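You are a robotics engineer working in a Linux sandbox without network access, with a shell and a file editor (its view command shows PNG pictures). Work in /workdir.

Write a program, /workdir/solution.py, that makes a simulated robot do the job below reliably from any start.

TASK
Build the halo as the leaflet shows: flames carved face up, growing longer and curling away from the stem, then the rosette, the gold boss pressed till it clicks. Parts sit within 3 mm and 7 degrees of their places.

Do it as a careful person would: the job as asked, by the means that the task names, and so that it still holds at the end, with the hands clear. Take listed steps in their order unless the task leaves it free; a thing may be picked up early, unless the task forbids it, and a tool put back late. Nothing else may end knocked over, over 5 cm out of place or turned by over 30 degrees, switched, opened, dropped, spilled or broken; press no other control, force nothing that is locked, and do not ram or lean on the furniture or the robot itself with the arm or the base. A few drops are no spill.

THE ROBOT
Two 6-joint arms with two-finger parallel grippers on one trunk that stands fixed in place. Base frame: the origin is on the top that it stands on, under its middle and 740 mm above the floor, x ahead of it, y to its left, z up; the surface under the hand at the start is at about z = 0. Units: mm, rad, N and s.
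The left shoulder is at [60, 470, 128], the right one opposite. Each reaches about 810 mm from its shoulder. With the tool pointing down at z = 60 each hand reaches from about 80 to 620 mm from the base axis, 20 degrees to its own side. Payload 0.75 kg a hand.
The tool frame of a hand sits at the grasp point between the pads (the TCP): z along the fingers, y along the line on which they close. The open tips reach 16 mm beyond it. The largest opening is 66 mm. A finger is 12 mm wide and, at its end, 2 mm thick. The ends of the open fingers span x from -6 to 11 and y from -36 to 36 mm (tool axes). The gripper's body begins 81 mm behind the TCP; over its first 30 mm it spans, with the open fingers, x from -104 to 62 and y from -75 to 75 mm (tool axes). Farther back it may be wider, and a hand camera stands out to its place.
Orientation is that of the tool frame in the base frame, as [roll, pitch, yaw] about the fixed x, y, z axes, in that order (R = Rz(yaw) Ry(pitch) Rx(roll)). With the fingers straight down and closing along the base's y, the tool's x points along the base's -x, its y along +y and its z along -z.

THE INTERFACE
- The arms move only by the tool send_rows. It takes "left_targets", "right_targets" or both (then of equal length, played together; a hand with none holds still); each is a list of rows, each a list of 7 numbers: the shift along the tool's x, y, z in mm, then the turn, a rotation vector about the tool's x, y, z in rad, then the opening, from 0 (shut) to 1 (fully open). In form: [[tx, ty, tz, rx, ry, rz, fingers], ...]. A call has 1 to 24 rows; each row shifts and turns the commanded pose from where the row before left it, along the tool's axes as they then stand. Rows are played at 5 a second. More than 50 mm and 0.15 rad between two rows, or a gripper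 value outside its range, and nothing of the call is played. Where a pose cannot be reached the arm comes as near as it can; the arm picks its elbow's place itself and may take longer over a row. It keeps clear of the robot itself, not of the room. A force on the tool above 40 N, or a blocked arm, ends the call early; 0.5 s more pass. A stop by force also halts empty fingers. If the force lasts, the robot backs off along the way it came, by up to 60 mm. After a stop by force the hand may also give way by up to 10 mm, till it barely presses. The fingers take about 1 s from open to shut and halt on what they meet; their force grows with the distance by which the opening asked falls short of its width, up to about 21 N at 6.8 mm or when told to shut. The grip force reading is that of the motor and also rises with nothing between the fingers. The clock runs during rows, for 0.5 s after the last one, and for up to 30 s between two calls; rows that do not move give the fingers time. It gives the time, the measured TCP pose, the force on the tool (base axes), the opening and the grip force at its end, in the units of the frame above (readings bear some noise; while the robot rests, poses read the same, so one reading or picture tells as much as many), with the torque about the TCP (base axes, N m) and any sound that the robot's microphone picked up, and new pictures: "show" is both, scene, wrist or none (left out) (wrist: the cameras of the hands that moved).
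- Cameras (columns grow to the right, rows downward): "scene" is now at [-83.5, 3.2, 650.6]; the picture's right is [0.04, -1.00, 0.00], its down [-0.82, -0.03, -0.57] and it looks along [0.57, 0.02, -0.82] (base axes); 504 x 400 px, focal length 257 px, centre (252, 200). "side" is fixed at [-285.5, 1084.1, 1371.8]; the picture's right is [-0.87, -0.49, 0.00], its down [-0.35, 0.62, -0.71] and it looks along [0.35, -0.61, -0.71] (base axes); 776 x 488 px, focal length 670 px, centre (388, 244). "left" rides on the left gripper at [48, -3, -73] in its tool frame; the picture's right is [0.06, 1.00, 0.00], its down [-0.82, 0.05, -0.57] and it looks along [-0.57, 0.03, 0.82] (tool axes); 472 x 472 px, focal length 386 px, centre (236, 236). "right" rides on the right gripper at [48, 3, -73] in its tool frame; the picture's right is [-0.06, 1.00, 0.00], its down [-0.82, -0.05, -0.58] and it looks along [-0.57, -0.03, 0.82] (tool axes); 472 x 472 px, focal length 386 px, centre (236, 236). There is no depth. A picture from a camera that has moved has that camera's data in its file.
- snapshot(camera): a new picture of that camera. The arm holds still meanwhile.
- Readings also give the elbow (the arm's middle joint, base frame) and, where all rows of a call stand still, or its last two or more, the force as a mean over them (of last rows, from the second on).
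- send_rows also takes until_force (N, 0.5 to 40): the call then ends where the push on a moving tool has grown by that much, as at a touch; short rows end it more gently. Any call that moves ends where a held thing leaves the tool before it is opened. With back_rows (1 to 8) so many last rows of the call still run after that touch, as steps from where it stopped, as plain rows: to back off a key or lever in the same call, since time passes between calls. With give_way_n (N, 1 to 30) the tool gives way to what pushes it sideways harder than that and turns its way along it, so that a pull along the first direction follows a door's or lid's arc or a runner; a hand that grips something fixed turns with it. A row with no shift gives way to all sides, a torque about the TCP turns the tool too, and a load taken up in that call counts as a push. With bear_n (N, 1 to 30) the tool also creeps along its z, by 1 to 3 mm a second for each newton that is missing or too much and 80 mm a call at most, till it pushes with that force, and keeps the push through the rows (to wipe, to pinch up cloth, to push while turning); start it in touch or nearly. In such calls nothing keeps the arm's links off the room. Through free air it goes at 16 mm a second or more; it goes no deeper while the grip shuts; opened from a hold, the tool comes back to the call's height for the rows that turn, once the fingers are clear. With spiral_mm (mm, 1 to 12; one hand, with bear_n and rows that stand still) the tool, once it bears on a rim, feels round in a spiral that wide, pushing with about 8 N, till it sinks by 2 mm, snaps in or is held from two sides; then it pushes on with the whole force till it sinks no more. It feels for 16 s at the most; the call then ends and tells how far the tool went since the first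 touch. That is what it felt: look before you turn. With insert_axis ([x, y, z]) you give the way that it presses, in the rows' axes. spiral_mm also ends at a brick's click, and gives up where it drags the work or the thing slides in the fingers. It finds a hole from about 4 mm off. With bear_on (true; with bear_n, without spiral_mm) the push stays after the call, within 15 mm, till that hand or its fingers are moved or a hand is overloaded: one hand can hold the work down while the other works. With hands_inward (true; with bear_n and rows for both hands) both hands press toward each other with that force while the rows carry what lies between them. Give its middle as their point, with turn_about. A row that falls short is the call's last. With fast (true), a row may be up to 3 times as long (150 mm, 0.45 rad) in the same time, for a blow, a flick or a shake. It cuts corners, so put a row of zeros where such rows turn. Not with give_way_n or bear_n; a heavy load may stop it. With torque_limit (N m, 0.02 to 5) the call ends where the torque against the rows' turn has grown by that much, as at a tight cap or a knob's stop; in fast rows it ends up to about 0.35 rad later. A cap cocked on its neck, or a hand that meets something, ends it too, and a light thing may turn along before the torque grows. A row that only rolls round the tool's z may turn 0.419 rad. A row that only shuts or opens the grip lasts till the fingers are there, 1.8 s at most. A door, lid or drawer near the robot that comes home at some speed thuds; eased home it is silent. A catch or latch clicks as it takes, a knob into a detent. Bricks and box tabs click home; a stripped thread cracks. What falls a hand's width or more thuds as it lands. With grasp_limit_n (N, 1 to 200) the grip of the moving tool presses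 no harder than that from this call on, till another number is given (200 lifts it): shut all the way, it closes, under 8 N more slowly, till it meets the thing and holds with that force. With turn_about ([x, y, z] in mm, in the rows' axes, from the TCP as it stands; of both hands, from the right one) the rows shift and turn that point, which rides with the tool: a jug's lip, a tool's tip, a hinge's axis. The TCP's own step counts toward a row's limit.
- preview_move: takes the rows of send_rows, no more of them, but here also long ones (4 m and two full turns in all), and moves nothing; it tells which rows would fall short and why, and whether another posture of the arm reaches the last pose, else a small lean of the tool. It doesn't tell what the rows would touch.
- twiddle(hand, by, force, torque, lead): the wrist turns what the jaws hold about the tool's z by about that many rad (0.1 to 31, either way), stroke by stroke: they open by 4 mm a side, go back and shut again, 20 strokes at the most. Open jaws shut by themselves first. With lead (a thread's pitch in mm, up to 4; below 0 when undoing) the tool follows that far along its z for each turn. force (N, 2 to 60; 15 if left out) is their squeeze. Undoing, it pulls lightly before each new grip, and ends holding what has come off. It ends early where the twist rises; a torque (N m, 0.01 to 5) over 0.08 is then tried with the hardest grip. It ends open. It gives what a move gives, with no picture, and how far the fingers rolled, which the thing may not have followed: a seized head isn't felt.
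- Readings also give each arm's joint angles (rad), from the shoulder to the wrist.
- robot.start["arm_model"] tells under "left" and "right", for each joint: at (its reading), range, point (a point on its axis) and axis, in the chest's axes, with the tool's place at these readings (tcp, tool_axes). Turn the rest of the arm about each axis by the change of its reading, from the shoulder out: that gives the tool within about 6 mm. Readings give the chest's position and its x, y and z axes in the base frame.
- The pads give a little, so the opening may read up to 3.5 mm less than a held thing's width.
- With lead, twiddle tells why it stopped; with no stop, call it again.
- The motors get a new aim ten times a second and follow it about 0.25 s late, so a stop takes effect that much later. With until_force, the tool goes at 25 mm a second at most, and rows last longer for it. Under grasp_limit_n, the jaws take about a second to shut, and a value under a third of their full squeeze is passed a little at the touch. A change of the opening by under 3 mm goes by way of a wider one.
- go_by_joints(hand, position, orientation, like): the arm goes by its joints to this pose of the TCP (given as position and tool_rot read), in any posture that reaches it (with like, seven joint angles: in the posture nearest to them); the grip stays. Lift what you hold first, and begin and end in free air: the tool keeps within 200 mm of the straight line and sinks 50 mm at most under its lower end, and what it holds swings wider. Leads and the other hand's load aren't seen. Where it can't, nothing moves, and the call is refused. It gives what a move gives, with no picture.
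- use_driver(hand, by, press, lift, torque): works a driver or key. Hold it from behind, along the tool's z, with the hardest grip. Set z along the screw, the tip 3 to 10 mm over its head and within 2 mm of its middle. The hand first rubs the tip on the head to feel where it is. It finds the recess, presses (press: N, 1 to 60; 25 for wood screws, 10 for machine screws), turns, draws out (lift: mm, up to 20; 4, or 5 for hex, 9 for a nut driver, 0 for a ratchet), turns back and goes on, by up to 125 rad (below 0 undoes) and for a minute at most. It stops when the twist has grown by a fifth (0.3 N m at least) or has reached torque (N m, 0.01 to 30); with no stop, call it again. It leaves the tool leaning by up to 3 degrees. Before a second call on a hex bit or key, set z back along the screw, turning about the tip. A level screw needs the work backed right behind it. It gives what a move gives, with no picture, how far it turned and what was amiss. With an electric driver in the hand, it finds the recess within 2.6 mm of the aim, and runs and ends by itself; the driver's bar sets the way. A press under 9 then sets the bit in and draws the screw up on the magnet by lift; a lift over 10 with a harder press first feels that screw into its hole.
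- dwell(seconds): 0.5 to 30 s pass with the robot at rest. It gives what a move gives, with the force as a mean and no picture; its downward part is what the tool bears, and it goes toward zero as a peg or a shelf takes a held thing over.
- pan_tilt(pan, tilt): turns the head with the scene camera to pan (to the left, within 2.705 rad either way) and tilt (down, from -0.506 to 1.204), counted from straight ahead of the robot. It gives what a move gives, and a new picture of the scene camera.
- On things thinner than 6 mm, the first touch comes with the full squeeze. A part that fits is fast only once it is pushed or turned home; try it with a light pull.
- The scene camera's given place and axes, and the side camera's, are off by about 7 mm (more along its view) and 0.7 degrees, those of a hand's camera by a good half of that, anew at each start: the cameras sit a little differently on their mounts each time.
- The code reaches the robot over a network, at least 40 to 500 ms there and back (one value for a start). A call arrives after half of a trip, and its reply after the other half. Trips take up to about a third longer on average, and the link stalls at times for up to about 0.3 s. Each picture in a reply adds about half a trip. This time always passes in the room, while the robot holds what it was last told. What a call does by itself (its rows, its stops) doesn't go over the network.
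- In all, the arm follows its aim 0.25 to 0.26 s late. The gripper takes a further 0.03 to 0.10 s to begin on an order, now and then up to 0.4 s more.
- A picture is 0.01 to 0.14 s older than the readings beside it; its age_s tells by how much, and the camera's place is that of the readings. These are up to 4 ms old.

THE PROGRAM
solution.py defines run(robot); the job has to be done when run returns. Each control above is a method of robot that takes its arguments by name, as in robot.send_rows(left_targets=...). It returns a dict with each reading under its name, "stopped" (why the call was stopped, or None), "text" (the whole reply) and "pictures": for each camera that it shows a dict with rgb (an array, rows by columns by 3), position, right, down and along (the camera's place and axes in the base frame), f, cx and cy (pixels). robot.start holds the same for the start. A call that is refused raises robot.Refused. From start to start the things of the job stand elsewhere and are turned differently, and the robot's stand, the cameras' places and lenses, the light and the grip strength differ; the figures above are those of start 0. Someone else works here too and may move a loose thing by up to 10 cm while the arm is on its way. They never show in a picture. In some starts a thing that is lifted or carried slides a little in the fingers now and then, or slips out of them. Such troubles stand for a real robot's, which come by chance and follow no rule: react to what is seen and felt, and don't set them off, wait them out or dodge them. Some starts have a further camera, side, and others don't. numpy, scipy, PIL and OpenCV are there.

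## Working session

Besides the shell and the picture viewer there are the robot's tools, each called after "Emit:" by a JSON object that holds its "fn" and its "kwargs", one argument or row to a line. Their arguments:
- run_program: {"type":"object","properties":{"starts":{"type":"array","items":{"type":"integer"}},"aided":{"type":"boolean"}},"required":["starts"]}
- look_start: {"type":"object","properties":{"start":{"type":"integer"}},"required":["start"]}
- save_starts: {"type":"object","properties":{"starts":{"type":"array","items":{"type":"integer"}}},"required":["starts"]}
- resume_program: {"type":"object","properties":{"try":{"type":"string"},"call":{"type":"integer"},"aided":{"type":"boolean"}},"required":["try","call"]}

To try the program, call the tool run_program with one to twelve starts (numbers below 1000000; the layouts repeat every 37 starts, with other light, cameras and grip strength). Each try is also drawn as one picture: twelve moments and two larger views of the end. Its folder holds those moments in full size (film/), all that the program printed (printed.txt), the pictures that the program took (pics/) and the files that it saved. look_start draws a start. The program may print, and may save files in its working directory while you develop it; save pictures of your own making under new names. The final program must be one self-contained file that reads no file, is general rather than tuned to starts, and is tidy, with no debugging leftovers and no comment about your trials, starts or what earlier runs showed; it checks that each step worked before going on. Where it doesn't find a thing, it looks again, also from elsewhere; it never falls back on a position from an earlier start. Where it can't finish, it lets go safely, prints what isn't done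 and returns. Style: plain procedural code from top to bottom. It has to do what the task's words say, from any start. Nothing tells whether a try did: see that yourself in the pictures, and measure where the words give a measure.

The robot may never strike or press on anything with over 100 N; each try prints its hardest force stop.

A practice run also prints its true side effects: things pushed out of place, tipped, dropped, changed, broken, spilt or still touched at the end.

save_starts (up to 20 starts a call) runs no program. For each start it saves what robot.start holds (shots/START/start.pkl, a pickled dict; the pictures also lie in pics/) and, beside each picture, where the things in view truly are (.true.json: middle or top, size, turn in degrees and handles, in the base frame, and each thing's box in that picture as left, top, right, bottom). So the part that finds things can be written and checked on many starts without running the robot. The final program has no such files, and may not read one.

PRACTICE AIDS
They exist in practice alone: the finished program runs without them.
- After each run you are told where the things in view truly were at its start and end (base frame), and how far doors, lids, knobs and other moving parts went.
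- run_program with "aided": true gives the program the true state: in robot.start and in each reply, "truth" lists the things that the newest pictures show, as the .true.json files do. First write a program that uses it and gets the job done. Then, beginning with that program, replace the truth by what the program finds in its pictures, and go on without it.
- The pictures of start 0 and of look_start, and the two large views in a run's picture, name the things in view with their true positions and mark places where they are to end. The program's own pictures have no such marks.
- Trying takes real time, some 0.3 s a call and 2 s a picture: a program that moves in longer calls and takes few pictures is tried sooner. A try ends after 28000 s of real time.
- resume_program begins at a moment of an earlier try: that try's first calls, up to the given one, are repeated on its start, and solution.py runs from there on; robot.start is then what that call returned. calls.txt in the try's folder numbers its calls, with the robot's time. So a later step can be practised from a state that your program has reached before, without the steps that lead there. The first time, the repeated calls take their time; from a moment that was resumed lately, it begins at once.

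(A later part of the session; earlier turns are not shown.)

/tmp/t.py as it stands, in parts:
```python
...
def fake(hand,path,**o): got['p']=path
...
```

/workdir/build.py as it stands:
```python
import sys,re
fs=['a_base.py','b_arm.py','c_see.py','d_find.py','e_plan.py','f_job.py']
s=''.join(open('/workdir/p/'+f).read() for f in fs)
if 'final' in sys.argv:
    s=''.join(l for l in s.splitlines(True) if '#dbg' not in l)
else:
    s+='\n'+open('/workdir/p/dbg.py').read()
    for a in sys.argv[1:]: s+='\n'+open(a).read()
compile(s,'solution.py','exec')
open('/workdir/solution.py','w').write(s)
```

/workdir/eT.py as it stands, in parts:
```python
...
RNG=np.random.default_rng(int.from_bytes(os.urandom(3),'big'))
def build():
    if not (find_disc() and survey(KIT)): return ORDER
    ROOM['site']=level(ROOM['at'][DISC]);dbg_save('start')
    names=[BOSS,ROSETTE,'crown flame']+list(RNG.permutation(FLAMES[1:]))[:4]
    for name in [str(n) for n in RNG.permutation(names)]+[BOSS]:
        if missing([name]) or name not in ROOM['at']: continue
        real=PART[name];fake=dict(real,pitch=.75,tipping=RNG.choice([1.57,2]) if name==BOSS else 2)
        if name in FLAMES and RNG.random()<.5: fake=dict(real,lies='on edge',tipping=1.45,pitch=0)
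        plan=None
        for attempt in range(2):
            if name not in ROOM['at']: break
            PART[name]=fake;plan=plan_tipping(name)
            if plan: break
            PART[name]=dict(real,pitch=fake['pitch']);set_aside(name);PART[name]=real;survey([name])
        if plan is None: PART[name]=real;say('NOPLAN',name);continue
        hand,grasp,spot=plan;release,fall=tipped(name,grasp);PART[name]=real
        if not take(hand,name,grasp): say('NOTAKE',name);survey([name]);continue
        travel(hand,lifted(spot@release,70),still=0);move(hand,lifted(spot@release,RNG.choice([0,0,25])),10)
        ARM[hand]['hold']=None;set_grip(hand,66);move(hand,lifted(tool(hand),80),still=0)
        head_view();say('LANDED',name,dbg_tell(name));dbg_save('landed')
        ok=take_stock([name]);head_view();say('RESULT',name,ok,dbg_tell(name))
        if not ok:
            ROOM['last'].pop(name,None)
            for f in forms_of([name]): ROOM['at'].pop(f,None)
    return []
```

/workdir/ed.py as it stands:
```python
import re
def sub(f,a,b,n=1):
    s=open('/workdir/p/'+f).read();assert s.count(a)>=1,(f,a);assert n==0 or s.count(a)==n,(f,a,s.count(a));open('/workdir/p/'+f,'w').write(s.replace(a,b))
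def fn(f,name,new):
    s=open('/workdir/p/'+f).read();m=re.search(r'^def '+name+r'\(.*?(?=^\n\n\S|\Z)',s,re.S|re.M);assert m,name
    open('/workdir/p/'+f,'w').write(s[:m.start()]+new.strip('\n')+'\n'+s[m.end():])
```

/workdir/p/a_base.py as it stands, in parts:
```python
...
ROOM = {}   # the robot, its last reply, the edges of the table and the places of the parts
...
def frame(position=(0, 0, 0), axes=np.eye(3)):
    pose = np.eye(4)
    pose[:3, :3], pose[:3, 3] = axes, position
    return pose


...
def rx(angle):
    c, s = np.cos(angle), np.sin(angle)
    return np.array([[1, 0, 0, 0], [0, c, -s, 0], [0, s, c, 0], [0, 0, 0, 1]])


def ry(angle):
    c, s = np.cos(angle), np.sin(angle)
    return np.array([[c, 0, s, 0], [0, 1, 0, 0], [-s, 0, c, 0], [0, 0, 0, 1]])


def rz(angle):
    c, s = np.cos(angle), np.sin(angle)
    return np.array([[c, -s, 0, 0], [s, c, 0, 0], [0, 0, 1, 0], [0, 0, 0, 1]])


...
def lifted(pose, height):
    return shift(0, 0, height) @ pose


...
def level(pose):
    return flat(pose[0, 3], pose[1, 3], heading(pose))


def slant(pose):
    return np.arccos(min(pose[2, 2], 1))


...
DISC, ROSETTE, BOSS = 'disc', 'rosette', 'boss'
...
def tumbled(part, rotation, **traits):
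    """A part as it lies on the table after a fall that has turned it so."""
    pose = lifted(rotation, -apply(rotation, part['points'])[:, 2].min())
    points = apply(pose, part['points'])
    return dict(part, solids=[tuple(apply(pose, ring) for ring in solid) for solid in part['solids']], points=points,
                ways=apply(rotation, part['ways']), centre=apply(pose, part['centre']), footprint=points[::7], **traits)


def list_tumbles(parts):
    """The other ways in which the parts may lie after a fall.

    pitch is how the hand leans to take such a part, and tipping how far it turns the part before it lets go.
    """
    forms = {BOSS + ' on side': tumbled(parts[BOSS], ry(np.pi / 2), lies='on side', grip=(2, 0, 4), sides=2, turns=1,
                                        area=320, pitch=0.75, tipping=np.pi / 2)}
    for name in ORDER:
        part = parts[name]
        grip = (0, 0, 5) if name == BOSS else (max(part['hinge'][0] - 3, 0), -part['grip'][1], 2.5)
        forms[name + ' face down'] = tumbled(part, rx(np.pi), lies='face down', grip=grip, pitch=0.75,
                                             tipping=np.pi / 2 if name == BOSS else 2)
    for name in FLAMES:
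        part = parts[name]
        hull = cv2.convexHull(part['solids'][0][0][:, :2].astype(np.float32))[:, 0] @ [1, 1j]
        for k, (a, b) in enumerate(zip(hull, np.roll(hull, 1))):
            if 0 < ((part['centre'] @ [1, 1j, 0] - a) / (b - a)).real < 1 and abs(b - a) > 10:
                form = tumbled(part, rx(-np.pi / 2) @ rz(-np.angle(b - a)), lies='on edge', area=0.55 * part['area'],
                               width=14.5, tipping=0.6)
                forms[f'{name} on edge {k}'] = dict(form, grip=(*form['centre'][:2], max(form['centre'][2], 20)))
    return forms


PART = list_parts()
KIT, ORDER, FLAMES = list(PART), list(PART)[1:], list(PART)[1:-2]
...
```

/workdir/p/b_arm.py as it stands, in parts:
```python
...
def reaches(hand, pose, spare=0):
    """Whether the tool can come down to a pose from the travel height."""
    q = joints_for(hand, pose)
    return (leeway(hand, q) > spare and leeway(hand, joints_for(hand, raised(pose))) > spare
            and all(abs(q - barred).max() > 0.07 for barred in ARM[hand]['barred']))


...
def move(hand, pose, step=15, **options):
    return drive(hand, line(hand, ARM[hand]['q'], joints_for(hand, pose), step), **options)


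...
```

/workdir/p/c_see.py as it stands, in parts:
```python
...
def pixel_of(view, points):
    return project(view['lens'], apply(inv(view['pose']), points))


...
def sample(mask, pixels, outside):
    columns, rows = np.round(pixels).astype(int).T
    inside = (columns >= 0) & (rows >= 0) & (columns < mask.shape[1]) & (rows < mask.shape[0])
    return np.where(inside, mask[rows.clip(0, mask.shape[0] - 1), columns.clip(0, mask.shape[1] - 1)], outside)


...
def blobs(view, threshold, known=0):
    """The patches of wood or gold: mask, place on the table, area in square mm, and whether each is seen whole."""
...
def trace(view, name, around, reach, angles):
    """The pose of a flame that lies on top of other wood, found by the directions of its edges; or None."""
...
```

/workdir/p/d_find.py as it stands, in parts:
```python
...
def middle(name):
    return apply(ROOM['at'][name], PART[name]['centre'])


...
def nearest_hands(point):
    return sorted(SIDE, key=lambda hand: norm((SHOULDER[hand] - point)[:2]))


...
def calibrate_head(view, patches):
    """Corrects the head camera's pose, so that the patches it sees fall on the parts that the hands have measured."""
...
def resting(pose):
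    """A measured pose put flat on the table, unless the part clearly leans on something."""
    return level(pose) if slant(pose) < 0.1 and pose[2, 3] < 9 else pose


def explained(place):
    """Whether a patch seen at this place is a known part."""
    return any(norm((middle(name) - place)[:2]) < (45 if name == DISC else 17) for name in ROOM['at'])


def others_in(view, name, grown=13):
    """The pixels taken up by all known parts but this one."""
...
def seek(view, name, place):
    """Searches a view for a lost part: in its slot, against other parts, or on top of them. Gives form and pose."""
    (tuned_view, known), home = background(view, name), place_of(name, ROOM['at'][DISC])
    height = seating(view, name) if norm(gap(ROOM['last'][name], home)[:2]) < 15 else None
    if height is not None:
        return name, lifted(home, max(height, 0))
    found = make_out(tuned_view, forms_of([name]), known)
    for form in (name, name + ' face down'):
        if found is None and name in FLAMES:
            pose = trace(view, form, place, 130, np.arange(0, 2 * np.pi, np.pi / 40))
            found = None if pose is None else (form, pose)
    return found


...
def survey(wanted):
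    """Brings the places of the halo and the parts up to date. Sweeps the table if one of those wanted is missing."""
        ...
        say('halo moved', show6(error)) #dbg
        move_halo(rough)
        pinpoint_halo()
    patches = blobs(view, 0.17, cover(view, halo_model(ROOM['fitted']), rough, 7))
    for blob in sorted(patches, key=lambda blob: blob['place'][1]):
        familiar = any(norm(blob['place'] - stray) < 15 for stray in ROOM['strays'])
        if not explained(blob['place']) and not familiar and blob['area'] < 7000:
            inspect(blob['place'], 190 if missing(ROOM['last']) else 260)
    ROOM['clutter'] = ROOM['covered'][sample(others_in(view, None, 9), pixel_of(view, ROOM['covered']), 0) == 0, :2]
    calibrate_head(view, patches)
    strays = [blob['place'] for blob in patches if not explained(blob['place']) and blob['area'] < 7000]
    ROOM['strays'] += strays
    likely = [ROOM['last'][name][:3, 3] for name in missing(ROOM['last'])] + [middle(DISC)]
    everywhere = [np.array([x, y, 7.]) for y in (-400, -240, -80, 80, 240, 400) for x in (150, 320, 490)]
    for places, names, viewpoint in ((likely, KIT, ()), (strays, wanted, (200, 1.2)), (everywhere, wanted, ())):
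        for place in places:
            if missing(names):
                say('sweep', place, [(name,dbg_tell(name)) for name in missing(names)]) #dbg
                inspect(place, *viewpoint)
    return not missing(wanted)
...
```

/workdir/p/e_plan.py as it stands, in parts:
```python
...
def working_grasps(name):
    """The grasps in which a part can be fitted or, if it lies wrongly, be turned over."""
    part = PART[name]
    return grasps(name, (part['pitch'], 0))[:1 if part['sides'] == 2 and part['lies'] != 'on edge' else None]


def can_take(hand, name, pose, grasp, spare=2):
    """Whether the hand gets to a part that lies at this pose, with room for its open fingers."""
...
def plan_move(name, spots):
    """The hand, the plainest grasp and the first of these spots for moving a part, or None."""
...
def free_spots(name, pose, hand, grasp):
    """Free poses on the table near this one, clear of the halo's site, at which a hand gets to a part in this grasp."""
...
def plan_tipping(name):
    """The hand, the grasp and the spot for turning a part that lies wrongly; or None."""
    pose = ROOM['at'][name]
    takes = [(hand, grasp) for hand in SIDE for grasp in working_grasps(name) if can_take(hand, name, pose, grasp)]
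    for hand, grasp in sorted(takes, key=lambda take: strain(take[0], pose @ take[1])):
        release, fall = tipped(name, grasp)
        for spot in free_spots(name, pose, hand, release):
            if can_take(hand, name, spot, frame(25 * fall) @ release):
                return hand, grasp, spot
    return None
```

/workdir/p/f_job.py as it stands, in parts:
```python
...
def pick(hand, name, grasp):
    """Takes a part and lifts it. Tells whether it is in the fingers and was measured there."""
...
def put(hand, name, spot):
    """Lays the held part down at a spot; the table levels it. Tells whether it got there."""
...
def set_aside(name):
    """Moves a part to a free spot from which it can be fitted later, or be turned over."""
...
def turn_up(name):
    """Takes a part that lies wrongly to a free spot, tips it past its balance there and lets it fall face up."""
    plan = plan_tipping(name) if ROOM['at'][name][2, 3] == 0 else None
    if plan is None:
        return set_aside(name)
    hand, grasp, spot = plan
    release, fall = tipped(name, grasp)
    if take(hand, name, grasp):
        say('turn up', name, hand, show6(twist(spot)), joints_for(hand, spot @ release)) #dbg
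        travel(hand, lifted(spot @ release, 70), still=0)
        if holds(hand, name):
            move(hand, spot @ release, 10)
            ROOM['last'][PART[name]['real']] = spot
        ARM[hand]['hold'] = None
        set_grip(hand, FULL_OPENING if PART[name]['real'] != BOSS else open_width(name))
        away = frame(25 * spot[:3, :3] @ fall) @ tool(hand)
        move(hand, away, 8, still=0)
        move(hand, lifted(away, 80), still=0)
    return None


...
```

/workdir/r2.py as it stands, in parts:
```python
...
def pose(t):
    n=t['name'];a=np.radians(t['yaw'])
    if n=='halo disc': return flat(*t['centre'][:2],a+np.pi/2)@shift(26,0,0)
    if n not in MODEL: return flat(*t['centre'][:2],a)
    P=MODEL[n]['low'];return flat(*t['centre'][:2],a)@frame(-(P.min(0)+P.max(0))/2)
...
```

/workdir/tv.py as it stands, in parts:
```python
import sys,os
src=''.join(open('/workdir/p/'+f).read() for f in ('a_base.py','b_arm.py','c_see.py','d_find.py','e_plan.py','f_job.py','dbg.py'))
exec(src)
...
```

```bash
cd /workdir; cat > /tmp/ed7.py <<'E'
from ed import *
fn('a_base.py','list_tumbles','''
def list_tumbles(parts):
    """The other ways in which the parts may lie after a fall.

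    pitch is how the hand leans to take such a part, and tipping how far it turns the part before it lets go.
    """
    boss, chamfered = dict(parts[BOSS], pitch=0.75, tipping=np.pi / 2), np.diag([0.965, 0.965, 1, 1])
    forms = {BOSS + ' on side': tumbled(boss, ry(np.pi / 2), lies='on side', grip=(2, 0, 4), sides=2, turns=1, area=320),
             BOSS + ' face down': tumbled(boss, rx(np.pi) @ chamfered, lies='face down', grip=(0, 0, 5))}
    for name in FLAMES + [ROSETTE]:
        part = parts[name]
        forms[name + ' face down'] = tumbled(part, rx(np.pi), lies='face down', pitch=0.75, tipping=2,
                                             grip=(max(part['hinge'][0] - 3, 0), -part['grip'][1], 2.5))
    for name in FLAMES:
        part = parts[name]
        hull = cv2.convexHull(part['solids'][0][0][:, :2].astype(np.float32))[:, 0] @ [1, 1j]
        for k, (a, b) in enumerate(zip(hull, np.roll(hull, 1))):
            if 0 < ((part['centre'] @ [1, 1j, 0] - a) / (b - a)).real < 1 and abs(b - a) > 10:
                form = tumbled(part, rx(-np.pi / 2) @ rz(-np.angle(b - a)), lies='on edge', area=0.55 * part['area'],
                               width=14.5, tipping=0.6)
                forms[f'{name} on edge {k}'] = dict(form, grip=(*form['centre'][:2], max(form['centre'][2], 20)))
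    return forms
''')
sub('e_plan.py',"            if can_take(hand, name, spot, frame(25 * fall) @ release):","            if can_take(hand, name, spot, frame(25 * fall) @ release) and reaches(hand, lifted(spot @ release, 70), 4):")
sub('f_job.py',"move(hand, lifted(away, 80), still=0)","move(hand, lifted(away, 60), still=0)")
sub('d_find.py',"""    return level(pose) if slant(pose) < 0.1 and pose[2, 3] < 9 else pose""","""    return level(pose) if pose[2, 3] < (9 if slant(pose) < 0.1 else -2) else pose""") if 0 else None
E
python3 /tmp/ed7.py;  f(){ awk -v a=$2 -v b=$3 '/^[0-9]+ /{n=$1} n>=a&&n<=b' runs/033_start$1/log.txt | grep -v "miss" | sed -E 's/np.float64//g' | cut -c1-170; }; f 22 64 66; f 32 95 97; f 12 102 129 | grep -v "^[0-9]* [lr] t" | grep -v "make out.* 0\.[0-6][0-9]* 0\." | head -70
```

```text
64 head
   head sees halo [-0.0 0.0 0.0 | 0.0 0.0 0.0]
65 r t223 [ 316.3 -450.   212.2] F [6.3, -0.4, 2.6] op 65.9    
66 r t227 [ 324.2 -220.3   95. ] F [-5.7, -5.6, -1.8] op 65.9 P   
   like crown flame 0.58 0.08 24 [ 356.5 -188.1   -0.9]
   like right long flame 0.52 0.09 28 [ 354.6 -191.7   -4.3]
   like right long flame face down 0.53 0.07 20 [ 347.8 -190.3    2.6]
   like left long flame 0.53 0.06 16 [ 348.1 -190.7    3.2]
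   like crown flame 0.59 0.09 27 [ 356.3 -188.     1.1]
   like right long flame 0.54 0.06 19 [ 355.3 -192.7   -2.6]
   like right long flame face down 0.53 0.07 19 [ 349.5 -189.3   -1.4]
   like left long flame 0.53 0.07 20 [ 349.  -190.2    1. ]
   make out right long flame 0.69 0.22 53 [333.3 -194.4 2.4 | -3.2 5.0 -2.3]
   make out right long flame 0.71 0.36 68 [360.4 -194.1 -5.7 | 17.1 10.8 172.0]
   make out right long flame 0.72 0.35 68 [363.4 -193.2 -4.4 | 1.5 5.7 174.7]
   make out right long flame 0.96 0.96 273 [333.4 -190.0 1.1 | 0.7 0.9 -21.2]
   faces right long flame 0.065
   make out right long flame face down 0.81 0.34 94 [335.0 -197.6 -4.3 | 0.9 -10.7 21.1]
   make out right long flame face down 0.61 0.23 56 [358.5 -195.1 -7.4 | 34.2 -4.7 174.1]
   make out right long flame face down 0.68 0.19 56 [366.4 -193.4 -8.6 | -0.8 -5.5 -176.2]
   make out right long flame face down 0.58 0.34 84 [333.1 -190.5 4.1 | 2.3 1.1 -21.7]
   make out right long flame on edge 6 0.43 0.46 92 [371.3 -204.8 4.7 | -1.2 0.2 24.0]
   make out right long flame on edge 6 0.64 0.28 67 [334.1 -183.2 1.4 | 0.8 -0.9 176.1]
   make out right long flame on edge 6 0.61 0.3 76 [334.6 -181.4 -0.4 | 1.0 -6.8 176.3]
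   make out right long flame on edge 6 0.49 0.16 40 [369.2 -208.9 2.4 | -1.7 -0.8 -32.2]
   make out right long flame on edge 8 0.64 0.25 58 [331.8 -196.6 0.0 | 2.3 0.3 -4.5]
   make out right long flame on edge 8 0.52 0.17 42 [388.3 -196.5 3.1 | -1.3 0.7 166.0]
   make out right long flame on edge 8 0.37 0.29 63 [384.1 -182.2 5.1 | -0.4 0.7 -154.4]
   make out right long flame on edge 8 0.64 0.27 62 [333.7 -197.1 1.3 | 1.7 -0.3 -6.4]
   make out right long flame on edge 12 0.52 0.5 89 [345.0 -213.8 -1.3 | -2.1 -1.1 14.2]
   make out right long flame on edge 12 0.67 0.47 75 [352.0 -195.7 1.1 | 1.0 -6.7 -171.1]
   make out right long flame on edge 12 0.66 0.48 75 [351.6 -195.7 0.3 | -1.4 -6.5 -170.8]
   make out right long flame on edge 12 0.81 0.42 88 [331.7 -201.3 1.3 | -3.8 1.9 -42.2]
## 66 made out right long flame [333.4 -190.0 1.1 | 0.7 0.9 -21.2] [ 353.7 -193.5    7.8] ([363.0, -195.0, 8.0], -22.0, 'tilt', 0, [0.0, 16.0])
   head cal 9 [-0.1 0.9 0.4 | 0.1 0.0 0.0] 0.28 0.27 wall -579.0 729.0 [726, 726, 726, 519, 519, 519, 519, 519, 518, 516, 516, 516, 729, 726]
95 head
   head sees halo [2.9 0.0 0.0 | 0.0 0.0 0.0]
96 l t299 [315.4 450.1 212.8] F [1.1, 0.0, -4.6] op 65.7    
97 l t302 [422.3 237.   96.5] F [-10.6, 7.3, -1.5] op 65.7 P   
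   like crown flame 0.44 0.03 8 [425.5 210.6   0. ]
   like right long flame 0.38 0.08 20 [446.3 243.7  -0.1]
   like left long flame 0.38 0.08 21 [431.5 204.4   5.2]
   like rosette 0.32 0.11 17 [438.2 225.7  -0.3]
   like crown flame 0.47 0.06 15 [449.5 247.7   5.6]
   like right long flame 0.41 0.09 23 [448.5 244.3   4.2]
   like left long flame 0.37 0.05 13 [428.4 206.9  -0.5]
   like rosette 0.32 0.13 20 [438.2 226.    0.3]
   make out right medium flame 0.71 0.33 80 [422.4 194.9 -0.2 | 5.9 -11.0 86.3]
   make out right medium flame 0.67 0.25 69 [429.3 189.5 -16.5 | 7.3 -14.4 105.0]
   make out right medium flame 0.97 0.99 194 [419.9 216.0 2.0 | -0.8 0.4 -91.8]
   faces right medium flame 0.057
   make out right medium flame 0.97 0.99 195 [419.9 216.0 2.0 | -0.8 0.4 -91.8]
   faces right medium flame 0.057
   make out right medium flame face down 0.65 0.18 45 [411.4 207.2 0.8 | 9.9 13.5 -11.4]
   make out right medium flame face down 0.62 0.21 55 [440.9 194.1 0.3 | -10.6 -0.1 176.1]
   make out right medium flame face down 0.61 0.22 53 [439.5 196.4 -3.8 | 0.1 -10.5 179.5]
   make out right medium flame face down 0.82 0.47 112 [414.3 214.9 2.1 | 5.4 -3.5 -41.1]
   make out right medium flame on edge 5 0.38 0.15 34 [423.2 201.6 -4.5 | 0.9 -0.1 7.9]
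   make out right medium flame on edge 5 0.52 0.26 79 [418.0 207.3 0.4 | -0.1 6.8 128.9]
   make out right medium flame on edge 5 0.45 0.21 34 [418.1 182.8 3.9 | -1.9 1.6 -99.2]
   make out right medium flame on edge 5 0.45 0.16 40 [428.7 177.7 2.1 | -2.4 1.5 -41.1]
   make out right medium flame on edge 8 0.39 0.18 39 [417.3 202.1 2.2 | -0.6 -0.4 0.5]
   make out right medium flame on edge 8 0.46 0.19 48 [436.3 190.9 1.4 | 0.9 3.3 140.7]
   make out right medium flame on edge 8 0.35 0.14 30 [424.8 215.9 -5.2 | 0.8 -1.8 -178.6]
   make out right medium flame on edge 8 0.5 0.19 52 [405.5 199.4 2.1 | -7.5 -0.9 -49.1]
   make out right medium flame on edge 12 0.49 0.26 48 [419.6 202.0 -0.0 | -0.1 2.4 0.1]
   make out right medium flame on edge 12 0.49 0.25 38 [435.6 198.3 2.6 | -2.8 -1.2 91.9]
   make out right medium flame on edge 12 0.42 0.26 43 [420.4 200.8 2.7 | 0.5 -0.2 -96.1]
   make out right medium flame on edge 12 0.65 0.33 61 [414.0 197.3 -1.1 | -0.2 -2.0 -29.3]
## 97 made out right medium flame [419.9 216.0 2.0 | -0.8 0.4 -91.8] [423.1 200.3   9. ] ([424.0, 201.0, 8.0], -92.0, 'tilt', 0, [0.0, 16.0])
   head cal 9 [-0.7 -0.7 -0.5 | -0.0 0.0 0.0] 0.33 0.32 wall -582.0 726.0 [726, 726, 519, 519, 519, 519, 519, 519, 519, 519, 519, 723, 726, 726]
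102 head
   head sees halo [0.0 -0.0 0.0 | 0.0 0.0 0.0]
   head cal 6 [0.3 0.7 0.8 | 0.1 0.0 0.0] 0.2 0.15 wall -630.0 687.0 [687, 471, 471, 471, 471, 468, 468, 468, 468, 468, 678, 675, 675, 675]
## 102 sweep [136.2  48.7   0. ] [('left long flame', ([435.0, 260.0, 13.0], 148.0, 'tilt', 90, [-31.0, 58.0]))]
   trace left long flame 0.28 [120.4 -66.4 16.0 | 0.0 0.0 90.0] [124.5 -46.3  23. ] ([435.0, 260.0, 13.0], 148.0, 'tilt', 90, [-31.0, 58.0])
   trace left long flame face down 0.08 [47.6 -99.6 14.0 | 0.0 0.0 81.0] [ 46.8 -79.2  23. ] None
## 104 sweep [320.6  17.3   7. ] [('left long flame', ([435.0, 260.0, 13.0], 148.0, 'tilt', 90, [-31.0, 58.0]))]
   trace left long flame 0.3 [290.9 3.6 16.0 | 0.0 0.0 -81.0] [290.  -16.8  23. ] ([435.0, 260.0, 13.0], 148.0, 'tilt', 90, [-31.0, 58.0])
   trace left long flame face down 0.29 [300.7 -1.8 14.0 | -0.0 -0.0 -130.5] [290.7 -19.6  23. ] None
## 105 sweep [ 329.1 -247.5    7. ] [('left long flame', ([435.0, 260.0, 13.0], 148.0, 'tilt', 90, [-31.0, 58.0]))]
   trace left long flame 0.04 [318.4 -249.9 16.0 | 0.0 0.0 22.5] [ 338.4 -245.9   23. ] ([435.0, 260.0, 13.0], 148.0, 'tilt', 90, [-31.0, 58.0])
   trace left long flame face down 0.04 [201.1 -180.9 14.0 | 0.0 0.0 -63.0] [ 213.8 -196.9   23. ] None
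## 108 sweep [185.6 397.9   7. ] [('left long flame', ([435.0, 260.0, 13.0], 148.0, 'tilt', 90, [-31.0, 58.0]))]
   like boss 0.62 0.41 76 [186.7 402.    4.4]
   like boss 0.66 0.41 78 [185.  403.5   4.7]
   like boss 0.61 0.35 64 [186.9 402.    3.5]
   like boss 0.65 0.39 72 [186.8 402.1   3.5]
   trace left long flame 0.41 [239.1 446.1 16.0 | 0.0 0.0 58.5] [253.  461.1  23. ] ([435.0, 260.0, 13.0], 148.0, 'tilt', 90, [-31.0, 58.0])
   trace left long flame face down 0.38 [232.4 455.4 14.0 | 0.0 0.0 9.0] [251.6 462.5  23. ] None
## 111 sweep [ 150. -400.    7.] [('left long flame', ([435.0, 260.0, 13.0], 148.0, 'tilt', 90, [-31.0, 58.0]))]
   trace left long flame 0.0 [91.2 -529.9 16.0 | 0.0 0.0 180.0] [  71.1 -525.8   23. ] ([435.0, 260.0, 13.0], 148.0, 'tilt', 90, [-31.0, 58.0])
   trace left long flame face down 0.01 [33.8 -528.6 14.0 | 0.0 0.0 -13.5] [  54.3 -529.3   23. ] None
## 114 sweep [ 320. -400.    7.] [('left long flame', ([435.0, 260.0, 13.0], 148.0, 'tilt', 90, [-31.0, 58.0]))]
   like boss 0.45 0.0 0 [ 500.1 -379.     0. ]
   trace left long flame 0.0 [285.2 -282.5 16.0 | 0.0 0.0 4.5] [ 305.5 -285.    23. ] ([435.0, 260.0, 13.0], 148.0, 'tilt', 90, [-31.0, 58.0])
   trace left long flame face down 0.0 [285.1 -281.5 14.0 | 0.0 0.0 4.5] [ 304.8 -275.9   23. ] None
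## 115 sweep [ 490. -400.    7.] [('left long flame', ([435.0, 260.0, 13.0], 148.0, 'tilt', 90, [-31.0, 58.0]))]
   like boss 0.47 0.0 0 [ 505.6 -380.6    0. ]
   trace left long flame 0.13 [546.7 -271.0 16.0 | 0.0 0.0 13.5] [ 567.2 -270.3   23. ] ([435.0, 260.0, 13.0], 148.0, 'tilt', 90, [-31.0, 58.0])
   trace left long flame face down 0.1 [540.3 -264.7 14.0 | 0.0 0.0 -31.5] [ 559.5 -271.7   23. ] None
## 116 sweep [ 150. -240.    7.] [('left long flame', ([435.0, 260.0, 13.0], 148.0, 'tilt', 90, [-31.0, 58.0]))]
   trace left long flame 0.05 [68.8 -128.9 16.0 | 0.0 0.0 76.5] [  77.4 -110.3   23. ] ([435.0, 260.0, 13.0], 148.0, 'tilt', 90, [-31.0, 58.0])
   trace left long flame face down 0.04 [51.2 -119.5 14.0 | 0.0 0.0 9.0] [  70.4 -112.4   23. ] None
## 117 sweep [ 320. -240.    7.] [('left long flame', ([435.0, 260.0, 13.0], 148.0, 'tilt', 90, [-31.0, 58.0]))]
   trace left long flame 0.07 [200.2 -167.5 16.0 | 0.0 0.0 112.5] [ 196.3 -147.4   23. ] ([435.0, 260.0, 13.0], 148.0, 'tilt', 90, [-31.0, 58.0])
   trace left long flame face down 0.07 [205.0 -160.8 14.0 | -0.0 -0.0 -148.5] [ 190.  -174.7   23. ] None
## 118 sweep [ 490. -240.    7.] [('left long flame', ([435.0, 260.0, 13.0], 148.0, 'tilt', 90, [-31.0, 58.0]))]
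   trace left long flame 0.31 [572.3 -96.9 16.0 | 0.0 0.0 -81.0] [ 571.4 -117.3   23. ] ([435.0, 260.0, 13.0], 148.0, 'tilt', 90, [-31.0, 58.0])
   trace left long flame face down 0.35 [587.6 -159.1 14.0 | -0.0 -0.0 -135.0] [ 576.3 -176.1   23. ] None
## 119 sweep [150. -80.   7.] [('left long flame', ([435.0, 260.0, 13.0], 148.0, 'tilt', 90, [-31.0, 58.0]))]
   trace left long flame 0.26 [120.2 -85.9 16.0 | 0.0 0.0 90.0] [124.3 -65.8  23. ] ([435.0, 260.0, 13.0], 148.0, 'tilt', 90, [-31.0, 58.0])
   trace left long flame face down 0.27 [263.0 11.1 14.0 | 0.0 0.0 27.0] [279.   23.8  23. ] None
## 120 sweep [320. -80.   7.] [('left long flame', ([435.0, 260.0, 13.0], 148.0, 'tilt', 90, [-31.0, 58.0]))]
   like boss 0.5 0.41 75 [369.5  67.9  -1.7]
   trace left long flame 0.34 [290.3 -11.1 16.0 | 0.0 0.0 -81.0] [289.4 -31.5  23. ] ([435.0, 260.0, 13.0], 148.0, 'tilt', 90, [-31.0, 58.0])
   trace left long flame face down 0.31 [314.9 -25.6 14.0 | -0.0 -0.0 -162.0] [297.1 -35.7  23. ] None
## 121 sweep [490. -80.   7.] [('left long flame', ([435.0, 260.0, 13.0], 148.0, 'tilt', 90, [-31.0, 58.0]))]
   trace left long flame 0.32 [581.0 -40.1 16.0 | 0.0 0.0 67.5] [592.4 -23.1  23. ] ([435.0, 260.0, 13.0], 148.0, 'tilt', 90, [-31.0, 58.0])
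   trace left long flame face down 0.33 [583.4 -28.5 14.0 | -0.0 -0.0 -135.0] [572.1 -45.5  23. ] None
## 122 sweep [150.  80.   7.] [('left long flame', ([435.0, 260.0, 13.0], 148.0, 'tilt', 90, [-31.0, 58.0]))]
   trace left long flame 0.33 [120.9 -64.5 16.0 | 0.0 0.0 90.0] [125.  -44.4  23. ] ([435.0, 260.0, 13.0], 148.0, 'tilt', 90, [-31.0, 58.0])
   trace left long flame face down 0.23 [289.6 -4.8 14.0 | -0.0 -0.0 -130.5] [279.7 -22.7  23. ] None
## 125 sweep [320.  80.   7.] [('left long flame', ([435.0, 260.0, 13.0], 148.0, 'tilt', 90, [-31.0, 58.0]))]
   trace left long flame 0.25 [350.5 39.7 16.0 | 0.0 0.0 -81.0] [349.6  19.3  23. ] ([435.0, 260.0, 13.0], 148.0, 'tilt', 90, [-31.0, 58.0])
   trace left long flame face down 0.23 [316.2 59.4 14.0 | -0.0 -0.0 -157.5] [299.2  48.   23. ] None
## 126 sweep [490.  80.   7.] [('left long flame', ([435.0, 260.0, 13.0], 148.0, 'tilt', 90, [-31.0, 58.0]))]
   trace left long flame 0.3 [493.1 -17.3 16.0 | 0.0 0.0 135.0] [481.8  -0.3  23. ] ([435.0, 260.0, 13.0], 148.0, 'tilt', 90, [-31.0, 58.0])
   trace left long flame face down 0.29 [528.8 40.1 14.0 | -0.0 -0.0 -90.0] [532.9  20.   23. ] None
## 127 sweep [150. 240.   7.] [('left long flame', ([435.0, 260.0, 13.0], 148.0, 'tilt', 90, [-31.0, 58.0]))]
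   trace left long flame 0.09 [289.8 268.2 16.0 | -0.0 -0.0 -148.5] [270.6 261.2  23. ] ([435.0, 260.0, 13.0], 148.0, 'tilt', 90, [-31.0, 58.0])
   trace left long flame face down 0.08 [286.3 275.3 14.0 | -0.0 -0.0 -171.0] [267.1 268.2  23. ] None
## 128 sweep [320. 240.   7.] [('left long flame', ([435.0, 260.0, 13.0], 148.0, 'tilt', 90, [-31.0, 58.0]))]
   make out left long flame on edge 1 0.74 0.54 126 [407.1 283.3 -2.6 | -3.9 -12.7 147.7]
   make out left long flame on edge 5 0.74 0.53 119 [422.4 273.4 2.3 | -2.6 1.7 151.4]
   make out left long flame on edge 5 0.94 0.84 179 [445.8 244.0 4.1 | 0.6 -0.2 -31.5]
   make out left long flame on edge 7 0.96 0.97 206 [451.6 257.3 0.7 | 0.8 0.7 148.1]
## 129 made out left long flame on edge 7 [451.6 257.3 0.7 | 0.8 0.7 148.1] [433.4 260.6  18.5] ([435.0, 260.0, 13.0], 148.0, 'tilt', 90, [-31.0, 58.0])
## 129 pick left long flame on edge 7 left [13.8 7.0 36.0 | 0.0 0.0 180.0]
```

```bash
cd /workdir; cat > /tmp/ed8.py <<'E'
from ed import *
sub('d_find.py',"""    ROOM['clutter'] = ROOM['covered'][sample(others_in(view, None, 9), pixel_of(view, ROOM['covered']), 0) == 0, :2]
    calibrate_head(view, patches)
    strays = [blob['place'] for blob in patches if not explained(blob['place']) and blob['area'] < 7000]
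""","""    known = others_in(view, None, 9)
    ROOM['clutter'] = ROOM['covered'][sample(known, pixel_of(view, ROOM['covered']), 0) == 0, :2]
    calibrate_head(view, patches)
    strays = [blob['place'] for blob in blobs(view, 0.17, known) if blob['area'] < 7000]
""")
sub('d_find.py',"""        if found is None and name in FLAMES:
            pose = trace(view, form, place, 130, np.arange(0, 2 * np.pi, np.pi / 40))""","""        if found is None and name in FLAMES and norm(place - middle(DISC)) < 200:
            pose = trace(view, form, middle(DISC), 130, np.arange(0, 2 * np.pi, np.pi / 40))""")
sub('d_find.py',"against other parts, or on top of them.","against other parts, or on top of the halo.")
E
python3 /tmp/ed8.py; python3 - <<'E'
s=open('/workdir/eT.py').read()
s=s.replace("names=[BOSS,ROSETTE,'crown flame']+list(RNG.permutation(FLAMES[1:]))[:4]","names=[BOSS,BOSS,ROSETTE,'crown flame']+list(RNG.permutation(FLAMES[1:]))[:1]")
s=s.replace("PART[name]=dict(real,pitch=fake['pitch']);set_aside(name);PART[name]=real;survey([name])","PART[name]=dict(real,pitch=fake['pitch']);FL=list(FLAMES);FLAMES[:]=[];pl=plan_move(name,[s for h in nearest_hands(middle(name)) for s in free_spots(name,ROOM['at'][name],h,working_grasps(name)[0])]);FLAMES[:]=FL;PART[name]=real\n            if pl and pick(pl[0],name,pl[1]): put(pl[0],name,pl[2])\n            survey([name])")
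open('/workdir/eT.py','w').write(s)
E
python3 build.py eT.py
```

```text
(no output)
```

Emit:
{"fn": "run_program", "kwargs": {
  "starts": [23,12,5,17],
  "aided": true
}}

```text
start 23: the program ran to its end; ended at 693 s after 225 calls; force stops 0; side effects: none; picture: runs/034_start23/film.png
truly, at the start (base frame, mm): halo disc middle [390.0, -55.0, 19.0], turned 9.0 degrees; crown flame middle [174.0, -81.0, 8.0], turned -158.0 degrees; left long flame middle [184.0, 96.0, 8.0], turned 0.0 degrees; right long flame middle [184.0, -3.0, 8.0], turned -4.0 degrees; left medium flame middle [295.0, 170.0, 8.0], turned -1.0 degrees; right medium flame middle [288.0, 88.0, 8.0], turned 13.0 degrees; left short flame middle [328.0, -350.0, 8.0], turned -119.0 degrees; right short flame middle [433.0, 277.0, 8.0], turned -49.0 degrees; left tiny flame middle [372.0, 383.0, 8.0], turned -91.0 degrees; right tiny flame middle [270.0, -159.0, 8.0], turned 98.0 degrees; lotus rosette middle [517.0, -371.0, 7.0], turned -33.0 degrees; gold boss middle [164.0, 263.0, 9.0], turned -78.0 degrees; halo leaflet middle [619.0, -10.0, 133.0], turned -90.0 degrees
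truly, at the end (base frame, mm): halo disc middle [390.0, -55.0, 19.0], turned 9.0 degrees; crown flame middle [107.0, -55.0, 8.0], turned 66.0 degrees; left long flame middle [184.0, 96.0, 8.0], turned -1.0 degrees; right long flame middle [184.0, -3.0, 8.0], turned -4.0 degrees; left medium flame middle [295.0, 170.0, 8.0], turned -1.0 degrees; right medium flame middle [288.0, 88.0, 8.0], turned 13.0 degrees; left short flame middle [362.0, -282.0, 8.0], turned -90.0 degrees; right short flame middle [433.0, 277.0, 8.0], turned -49.0 degrees; left tiny flame middle [372.0, 383.0, 8.0], turned -91.0 degrees; right tiny flame middle [270.0, -159.0, 8.0], turned 98.0 degrees; lotus rosette middle [437.0, -399.0, 7.0], turned -72.0 degrees; gold boss middle [223.0, 228.0, 9.0], turned -130.0 degrees; bud finial middle [240.0, 450.0, 21.0], turned -90.0 degrees; lantern roof middle [365.0, 545.0, 32.0], turned -90.0 degrees; battery candle middle [240.0, 650.0, 31.0], turned -90.0 degrees; lantern base middle [335.0, 790.0, 20.0], turned -90.0 degrees
The halo is built and the boss has clicked.

start 12: the program ran to its end; ended at 664 s after 233 calls; force stops 0; side effects: none; picture: runs/034_start12/film.png
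truly, at the start (base frame, mm): halo disc middle [334.0, -50.0, 19.0], turned -29.0 degrees; crown flame middle [196.0, -348.0, 8.0], turned 9.0 degrees; left long flame middle [119.0, 67.0, 8.0], turned 148.0 degrees; right long flame middle [131.0, -55.0, 8.0], turned 44.0 degrees; left medium flame middle [288.0, 156.0, 8.0], turned 100.0 degrees; right medium flame middle [225.0, 237.0, 8.0], turned -10.0 degrees; left short flame middle [33.0, -108.0, 8.0], turned -169.0 degrees; right short flame middle [126.0, 198.0, 8.0], turned -15.0 degrees; left tiny flame middle [512.0, 249.0, 8.0], turned -20.0 degrees; right tiny flame middle [184.0, -168.0, 8.0], turned -24.0 degrees; lotus rosette middle [310.0, -270.0, 7.0], turned -40.0 degrees; gold boss middle [387.0, 106.0, 9.0], turned 50.0 degrees; halo leaflet middle [569.0, -60.0, 133.0], turned -90.0 degrees; bud finial middle [190.0, 400.0, 21.0], turned -90.0 degrees
truly, at the end (base frame, mm): halo disc middle [334.0, -50.0, 19.0], turned -29.0 degrees; crown flame middle [391.0, -302.0, 8.0], turned -73.0 degrees; left long flame middle [119.0, 67.0, 8.0], turned 148.0 degrees; right long flame middle [131.0, -55.0, 8.0], turned 44.0 degrees; left medium flame middle [390.0, 333.0, 8.0], turned -94.0 degrees; right medium flame middle [225.0, 237.0, 8.0], turned -10.0 degrees; left short flame middle [33.0, -108.0, 8.0], turned -169.0 degrees; right short flame middle [126.0, 198.0, 8.0], turned -15.0 degrees; left tiny flame middle [512.0, 249.0, 8.0], turned -20.0 degrees; right tiny flame middle [184.0, -168.0, 8.0], turned -24.0 degrees; lotus rosette middle [332.0, -224.0, 7.0], turned -11.0 degrees; gold boss middle [385.0, 228.0, 9.0], turned -156.0 degrees; lantern roof middle [315.0, 495.0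, 32.0], turned -90.0 degrees; bud finial middle [190.0, 400.0, 21.0], turned -90.0 degrees; battery candle middle [190.0, 600.0, 31.0], turned -90.0 degrees; lantern base middle [285.0, 740.0, 20.0], turned -90.0 degrees
The halo is built and the boss has clicked.

start 5: the program ran to its end; ended at 696 s after 194 calls; force stops 0; side effects: none; picture: runs/034_start5/film.png
truly, at the start (base frame, mm): halo disc middle [319.0, -10.0, 19.0], turned -90.0 degrees; crown flame middle [443.0, -141.0, 8.0], turned -166.0 degrees; left long flame middle [389.0, 144.0, 8.0], turned -36.0 degrees; right long flame middle [263.0, -394.0, 8.0], turned 9.0 degrees; left medium flame middle [467.0, 277.0, 8.0], turned 147.0 degrees; right medium flame middle [336.0, -132.0, 8.0], turned -78.0 degrees; left short flame middle [408.0, -227.0, 8.0], turned -90.0 degrees; right short flame middle [256.0, 113.0, 8.0], turned 105.0 degrees; left tiny flame middle [344.0, 350.0, 8.0], turned -119.0 degrees; right tiny flame middle [160.0, -104.0, 8.0], turned 22.0 degrees; lotus rosette middle [328.0, -233.0, 7.0], turned -62.0 degrees; lantern roof middle [365.0, 545.0, 32.0], turned -90.0 degrees; bud finial middle [240.0, 450.0, 21.0], turned -90.0 degrees; battery candle middle [240.0, 650.0, 31.0], turned -90.0 degrees; lantern base middle [335.0, 790.0, 20.0], turned -90.0 degrees; lantern leaflet middle [618.0, 790.0, 133.0], turned -90.0 degrees
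truly, at the end (base frame, mm): halo disc middle [319.0, -10.0, 19.0], turned -90.0 degrees; crown flame middle [407.0, -320.0, 8.0], turned -77.0 degrees; left long flame middle [389.0, 144.0, 8.0], turned -36.0 degrees; right long flame middle [263.0, -394.0, 8.0], turned 9.0 degrees; left medium flame middle [467.0, 277.0, 8.0], turned 147.0 degrees; right medium flame middle [166.0, -111.0, 27.0], turned 78.0 degrees; left short flame middle [408.0, -227.0, 8.0], turned -90.0 degrees; right short flame middle [256.0, 113.0, 8.0], turned 105.0 degrees; left tiny flame middle [344.0, 350.0, 8.0], turned -119.0 degrees; right tiny flame middle [160.0, -103.0, 8.0], turned 22.0 degrees; lotus rosette middle [339.0, -237.0, 7.0], turned -85.0 degrees; gold boss middle [231.0, 154.0, 9.0], turned 38.0 degrees; bud finial middle [240.0, 450.0, 21.0], turned -90.0 degrees; lantern roof middle [365.0, 545.0, 32.0], turned -90.0 degrees; battery candle middle [240.0, 650.0, 31.0], turned -90.0 degrees; lantern base middle [335.0, 790.0, 20.0], turned -90.0 degrees
The halo is built and the boss has clicked.

start 17: the program ran to its end; ended at 842 s after 272 calls; force stops 0; side effects: none; picture: runs/034_start17/film.png
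truly, at the start (base frame, mm): halo disc middle [260.0, 27.0, 19.0], turned 85.0 degrees; crown flame middle [134.0, -180.0, 8.0], turned -97.0 degrees; left long flame middle [335.0, 320.0, 8.0], turned -13.0 degrees; right long flame middle [123.0, -302.0, 8.0], turned -111.0 degrees; left medium flame middle [320.0, 222.0, 8.0], turned 116.0 degrees; right medium flame middle [243.0, -210.0, 8.0], turned -81.0 degrees; left short flame middle [379.0, -188.0, 8.0], turned 84.0 degrees; right short flame middle [196.0, 172.0, 8.0], turned 111.0 degrees; left tiny flame middle [164.0, 253.0, 8.0], turned -137.0 degrees; right tiny flame middle [312.0, -303.0, 8.0], turned 30.0 degrees; lotus rosette middle [410.0, 2.0, 7.0], turned -73.0 degrees; gold boss middle [82.0, 21.0, 9.0], turned 169.0 degrees; lantern roof middle [315.0, 545.0, 32.0], turned -90.0 degrees; bud finial middle [190.0, 450.0, 21.0], turned -90.0 degrees; battery candle middle [190.0, 650.0, 31.0], turned -90.0 degrees; lantern leaflet middle [568.0, 790.0, 133.0], turned -90.0 degrees
truly, at the end (base frame, mm): halo disc middle [260.0, 27.0, 19.0], turned 85.0 degrees; crown flame middle [153.0, -143.0, 16.0], turned -18.0 degrees; left long flame middle [335.0, 320.0, 8.0], turned -13.0 degrees; right long flame middle [123.0, -302.0, 8.0], turned -111.0 degrees; left medium flame middle [320.0, 222.0, 8.0], turned 116.0 degrees; right medium flame middle [170.0, -113.0, 8.0], turned -16.0 degrees; left short flame middle [376.0, -188.0, 8.0], turned 82.0 degrees; right short flame middle [196.0, 172.0, 8.0], turned 111.0 degrees; left tiny flame middle [164.0, 253.0, 8.0], turned -137.0 degrees; right tiny flame middle [312.0, -303.0, 8.0], turned 30.0 degrees; lotus rosette middle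 [378.0, -265.0, 7.0], turned 124.0 degrees; gold boss middle [323.0, -221.0, 9.0], turned -43.0 degrees; lantern roof middle [315.0, 545.0, 32.0], turned -90.0 degrees; bud finial middle [190.0, 450.0, 21.0], turned -90.0 degrees; battery candle middle [190.0, 650.0, 31.0], turned -90.0 degrees; lantern base middle [285.0, 790.0, 20.0], turned -90.0 degrees
The halo is built and the boss has clicked.
```

```bash
cd /workdir; for s in 23 12 5 17; do echo == $s; grep -E "LANDED|RESULT|NOPLAN|NOTAKE|turn up|nudge|STOP |made out|END" runs/034_start$s/log.txt | sed -E 's/np.float64//g' | cut -c1-150; done
```

```text
== 23
## 67 LANDED boss ([202.0, 117.0, 11.0], 76.0, 'tilt', 90, [-3.0, 25.0])
## 70 nudge boss on side left [ 0. 40.  0.]
## 78 nudge boss on side left [ 0. 40.  0.]
## 89 turn up boss on side left [183.2 168.3 0.0 | 0.0 0.0 13.6] [-1.6  0.3  2.2  0.9  1.1 -2.4]
## 100 RESULT boss True ([204.0, 173.0, 9.0], -22.0, 'tilt', 0, [0.0, 17.0])
## 111 LANDED crown flame ([107.0, -55.0, 8.0], 66.0, 'tilt', 0, [0.0, 16.0])
## 116 RESULT crown flame True ([107.0, -55.0, 8.0], 66.0, 'tilt', 0, [0.0, 16.0])
## 138 LANDED left short flame ([382.0, -327.0, 8.0], -89.0, 'tilt', 179, [-1.0, 16.0])
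## 145 turn up left short flame face down right [377.0 -300.1 0.0 | 0.0 0.0 110.4] [ 0.1  0.5  2.   1.2  1.4 -2.6]
## 158 RESULT left short flame True ([362.0, -282.0, 8.0], -90.0, 'tilt', 0, [0.0, 16.0])
## 170 LANDED rosette ([407.0, -358.0, 7.0], 105.0, 'tilt', 180, [0.0, 13.0])
## 176 turn up rosette face down right [430.0 -390.0 0.0 | 0.0 0.0 -27.9] [ 0.5  0.7  1.6 -0.8  1.7  2.5]
## 188 RESULT rosette True ([437.0, -399.0, 7.0], -72.0, 'tilt', 0, [0.0, 13.0])
## 198 LANDED boss ([225.0, 150.0, 11.0], 85.0, 'tilt', 90, [-4.0, 26.0])
## 205 turn up boss on side left [183.2 168.3 0.0 | 0.0 0.0 13.6] [-1.6  0.3  2.2  0.9  1.1 -2.4]
## 217 RESULT boss True ([206.0, 173.0, 9.0], -129.0, 'tilt', 0, [0.0, 17.0])
## 219 NOTAKE boss
## 224 END real 434 s cpu 63 s
== 12
## 47 LANDED boss ([330.0, 231.0, 11.0], 78.0, 'tilt', 90, [-3.0, 25.0])
## 53 turn up boss on side left [333.7 235.9 0.0 | -0.0 -0.0 -121.8] [-0.4  0.4  2.  -0.9  1.1  2.3]
## 66 RESULT boss True ([331.0, 221.0, 9.0], -110.0, 'tilt', 0, [0.0, 17.0])
## 77 LANDED boss ([287.0, 212.0, 11.0], 166.0, 'tilt', 90, [-4.0, 27.0])
## 96 turn up boss on side left [333.7 235.9 0.0 | -0.0 -0.0 -121.8] [-0.4  0.4  2.  -0.9  1.1  2.3]
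## 109 RESULT boss True ([332.0, 225.0, 9.0], -16.0, 'tilt', 0, [0.0, 17.0])
## 121 LANDED rosette ([320.0, -239.0, 7.0], -16.0, 'tilt', 180, [0.0, 13.0])
## 127 turn up rosette face down right [330.0 -230.0 0.0 | 0.0 0.0 81.7] [ 0.3  0.4  2.2  1.4  1.3 -2.7]
## 140 RESULT rosette True ([332.0, -224.0, 7.0], -11.0, 'tilt', 0, [0.0, 13.0])
## 151 LANDED crown flame ([391.0, -323.0, 8.0], -77.0, 'tilt', 179, [-1.0, 16.0])
## 158 turn up crown flame face down right [396.9 -334.0 0.0 | 0.0 0.0 106.1] [ 0.   0.5  2.   1.2  1.4 -2.6]
## 170 RESULT crown flame True ([391.0, -302.0, 8.0], -73.0, 'tilt', 0, [0.0, 16.0])
## 183 LANDED left medium flame ([473.0, 170.0, 8.0], 5.0, 'tilt', 179, [-1.0, 16.0])
## 203 turn up left medium flame face down left [394.8 294.7 0.0 | 0.0 0.0 94.5] [-0.8  0.7  1.6  0.8  1.8 -2.7]
## 215 RESULT left medium flame True ([390.0, 333.0, 8.0], -94.0, 'tilt', 0, [0.0, 16.0])
## 227 LANDED boss ([385.0, 228.0, 9.0], -156.0, 'tilt', 0, [0.0, 17.0])
## 232 RESULT boss True ([385.0, 228.0, 9.0], -156.0, 'tilt', 0, [0.0, 17.0])
## 232 END real 422 s cpu 56 s
== 5
## 49 LANDED right medium flame ([166.0, -111.0, 27.0], 78.0, 'tilt', 90, [-12.0, 67.0])
## 82 RESULT right medium flame False ([166.0, -111.0, 27.0], 78.0, 'tilt', 90, [-12.0, 67.0])
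## 95 LANDED boss ([231.0, 154.0, 9.0], 38.0, 'tilt', 180, [0.0, 17.0])
## 107 RESULT boss True ([231.0, 154.0, 9.0], 38.0, 'tilt', 180, [0.0, 17.0])
## 131 LANDED crown flame ([410.0, -328.0, 8.0], -76.0, 'tilt', 179, [-1.0, 16.0])
## 139 turn up crown flame face down right [415.2 -354.4 0.0 | 0.0 0.0 102.0] [-0.   0.5  2.   1.2  1.4 -2.5]
## 152 RESULT crown flame True ([407.0, -320.0, 8.0], -77.0, 'tilt', 0, [0.0, 16.0])
## 163 LANDED rosette ([325.0, -238.0, 7.0], -134.0, 'tilt', 180, [0.0, 13.0])
## 170 turn up rosette face down right [330.0 -230.0 0.0 | 0.0 0.0 -78.7] [ 1.1  0.6  1.8 -1.   1.6  2.5]
## 183 RESULT rosette True ([339.0, -237.0, 7.0], -85.0, 'tilt', 0, [0.0, 13.0])
## 185 NOTAKE boss
## 193 END real 506 s cpu 158 s
== 17
## 58 LANDED boss ([298.0, -184.0, 9.0], -90.0, 'tilt', 180, [0.0, 17.0])
## 64 turn up boss face down right [310.0 -230.0 0.0 | 0.0 0.0 83.9] [ 0.4  0.4  1.9  0.7  1.3 -2.4]
## 88 turn up boss on side right [308.1 -203.3 0.0 | 0.0 0.0 -74.2] [ 1.1  0.6  1.7 -0.5  1.5  2.6]
## 100 RESULT boss True ([321.0, -218.0, 9.0], -87.0, 'tilt', 0, [0.0, 17.0])
## 113 LANDED right medium flame ([170.0, -114.0, 8.0], -16.0, 'tilt', 0, [0.0, 16.0])
## 118 RESULT right medium flame True ([170.0, -114.0, 8.0], -16.0, 'tilt', 0, [0.0, 16.0])
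## 131 LANDED rosette ([373.0, -260.0, 7.0], -131.0, 'tilt', 180, [0.0, 13.0])
## 138 turn up rosette face down right [370.0 -270.0 0.0 | 0.0 0.0 32.8] [ 0.1  0.5  2.1  1.4  1.3 -2.6]
## 151 RESULT rosette True ([378.0, -265.0, 7.0], 124.0, 'tilt', 0, [0.0, 13.0])
## 163 LANDED boss ([321.0, -257.0, 9.0], -8.0, 'tilt', 180, [0.0, 17.0])
## 170 turn up boss face down right [310.0 -210.0 0.0 | 0.0 0.0 166.4] [ 1.1  0.6  1.7 -0.5  1.5  2.6]
## 185 turn up boss on side right [304.2 -206.1 0.0 | 0.0 0.0 -34.1] [ 1.2  0.4  2.  -0.9  1.1  2.4]
## 197 RESULT boss True ([326.0, -216.0, 9.0], -86.0, 'tilt', 0, [0.0, 17.0])
## 210 LANDED crown flame ([153.0, -143.0, 16.0], -18.0, 'tilt', 32, [-4.0, 37.0])
## 214 made out crown flame [111.2 -133.0 7.4 | -4.7 6.9 -17.1] [ 135.8 -140.    11.7] ([153.0, -143.0, 16.0], -18.0, 'tilt', 32, [-4.0, 37.0])
## 216 RESULT crown flame True ([153.0, -143.0, 16.0], -18.0, 'tilt', 32, [-4.0, 37.0])
## 228 LANDED boss ([320.0, -256.0, 9.0], -60.0, 'tilt', 180, [0.0, 17.0])
## 234 turn up boss face down right [310.0 -210.0 0.0 | 0.0 0.0 166.4] [ 0.9  0.7  1.5 -0.3  1.7  2.8]
## 259 turn up boss on side right [308.1 -203.3 0.0 | 0.0 0.0 -74.2] [ 1.1  0.6  1.7 -0.5  1.5  2.6]
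## 271 RESULT boss True ([323.0, -221.0, 9.0], -43.0, 'tilt', 0, [0.0, 17.0])
## 271 END real 560 s cpu 91 s
```

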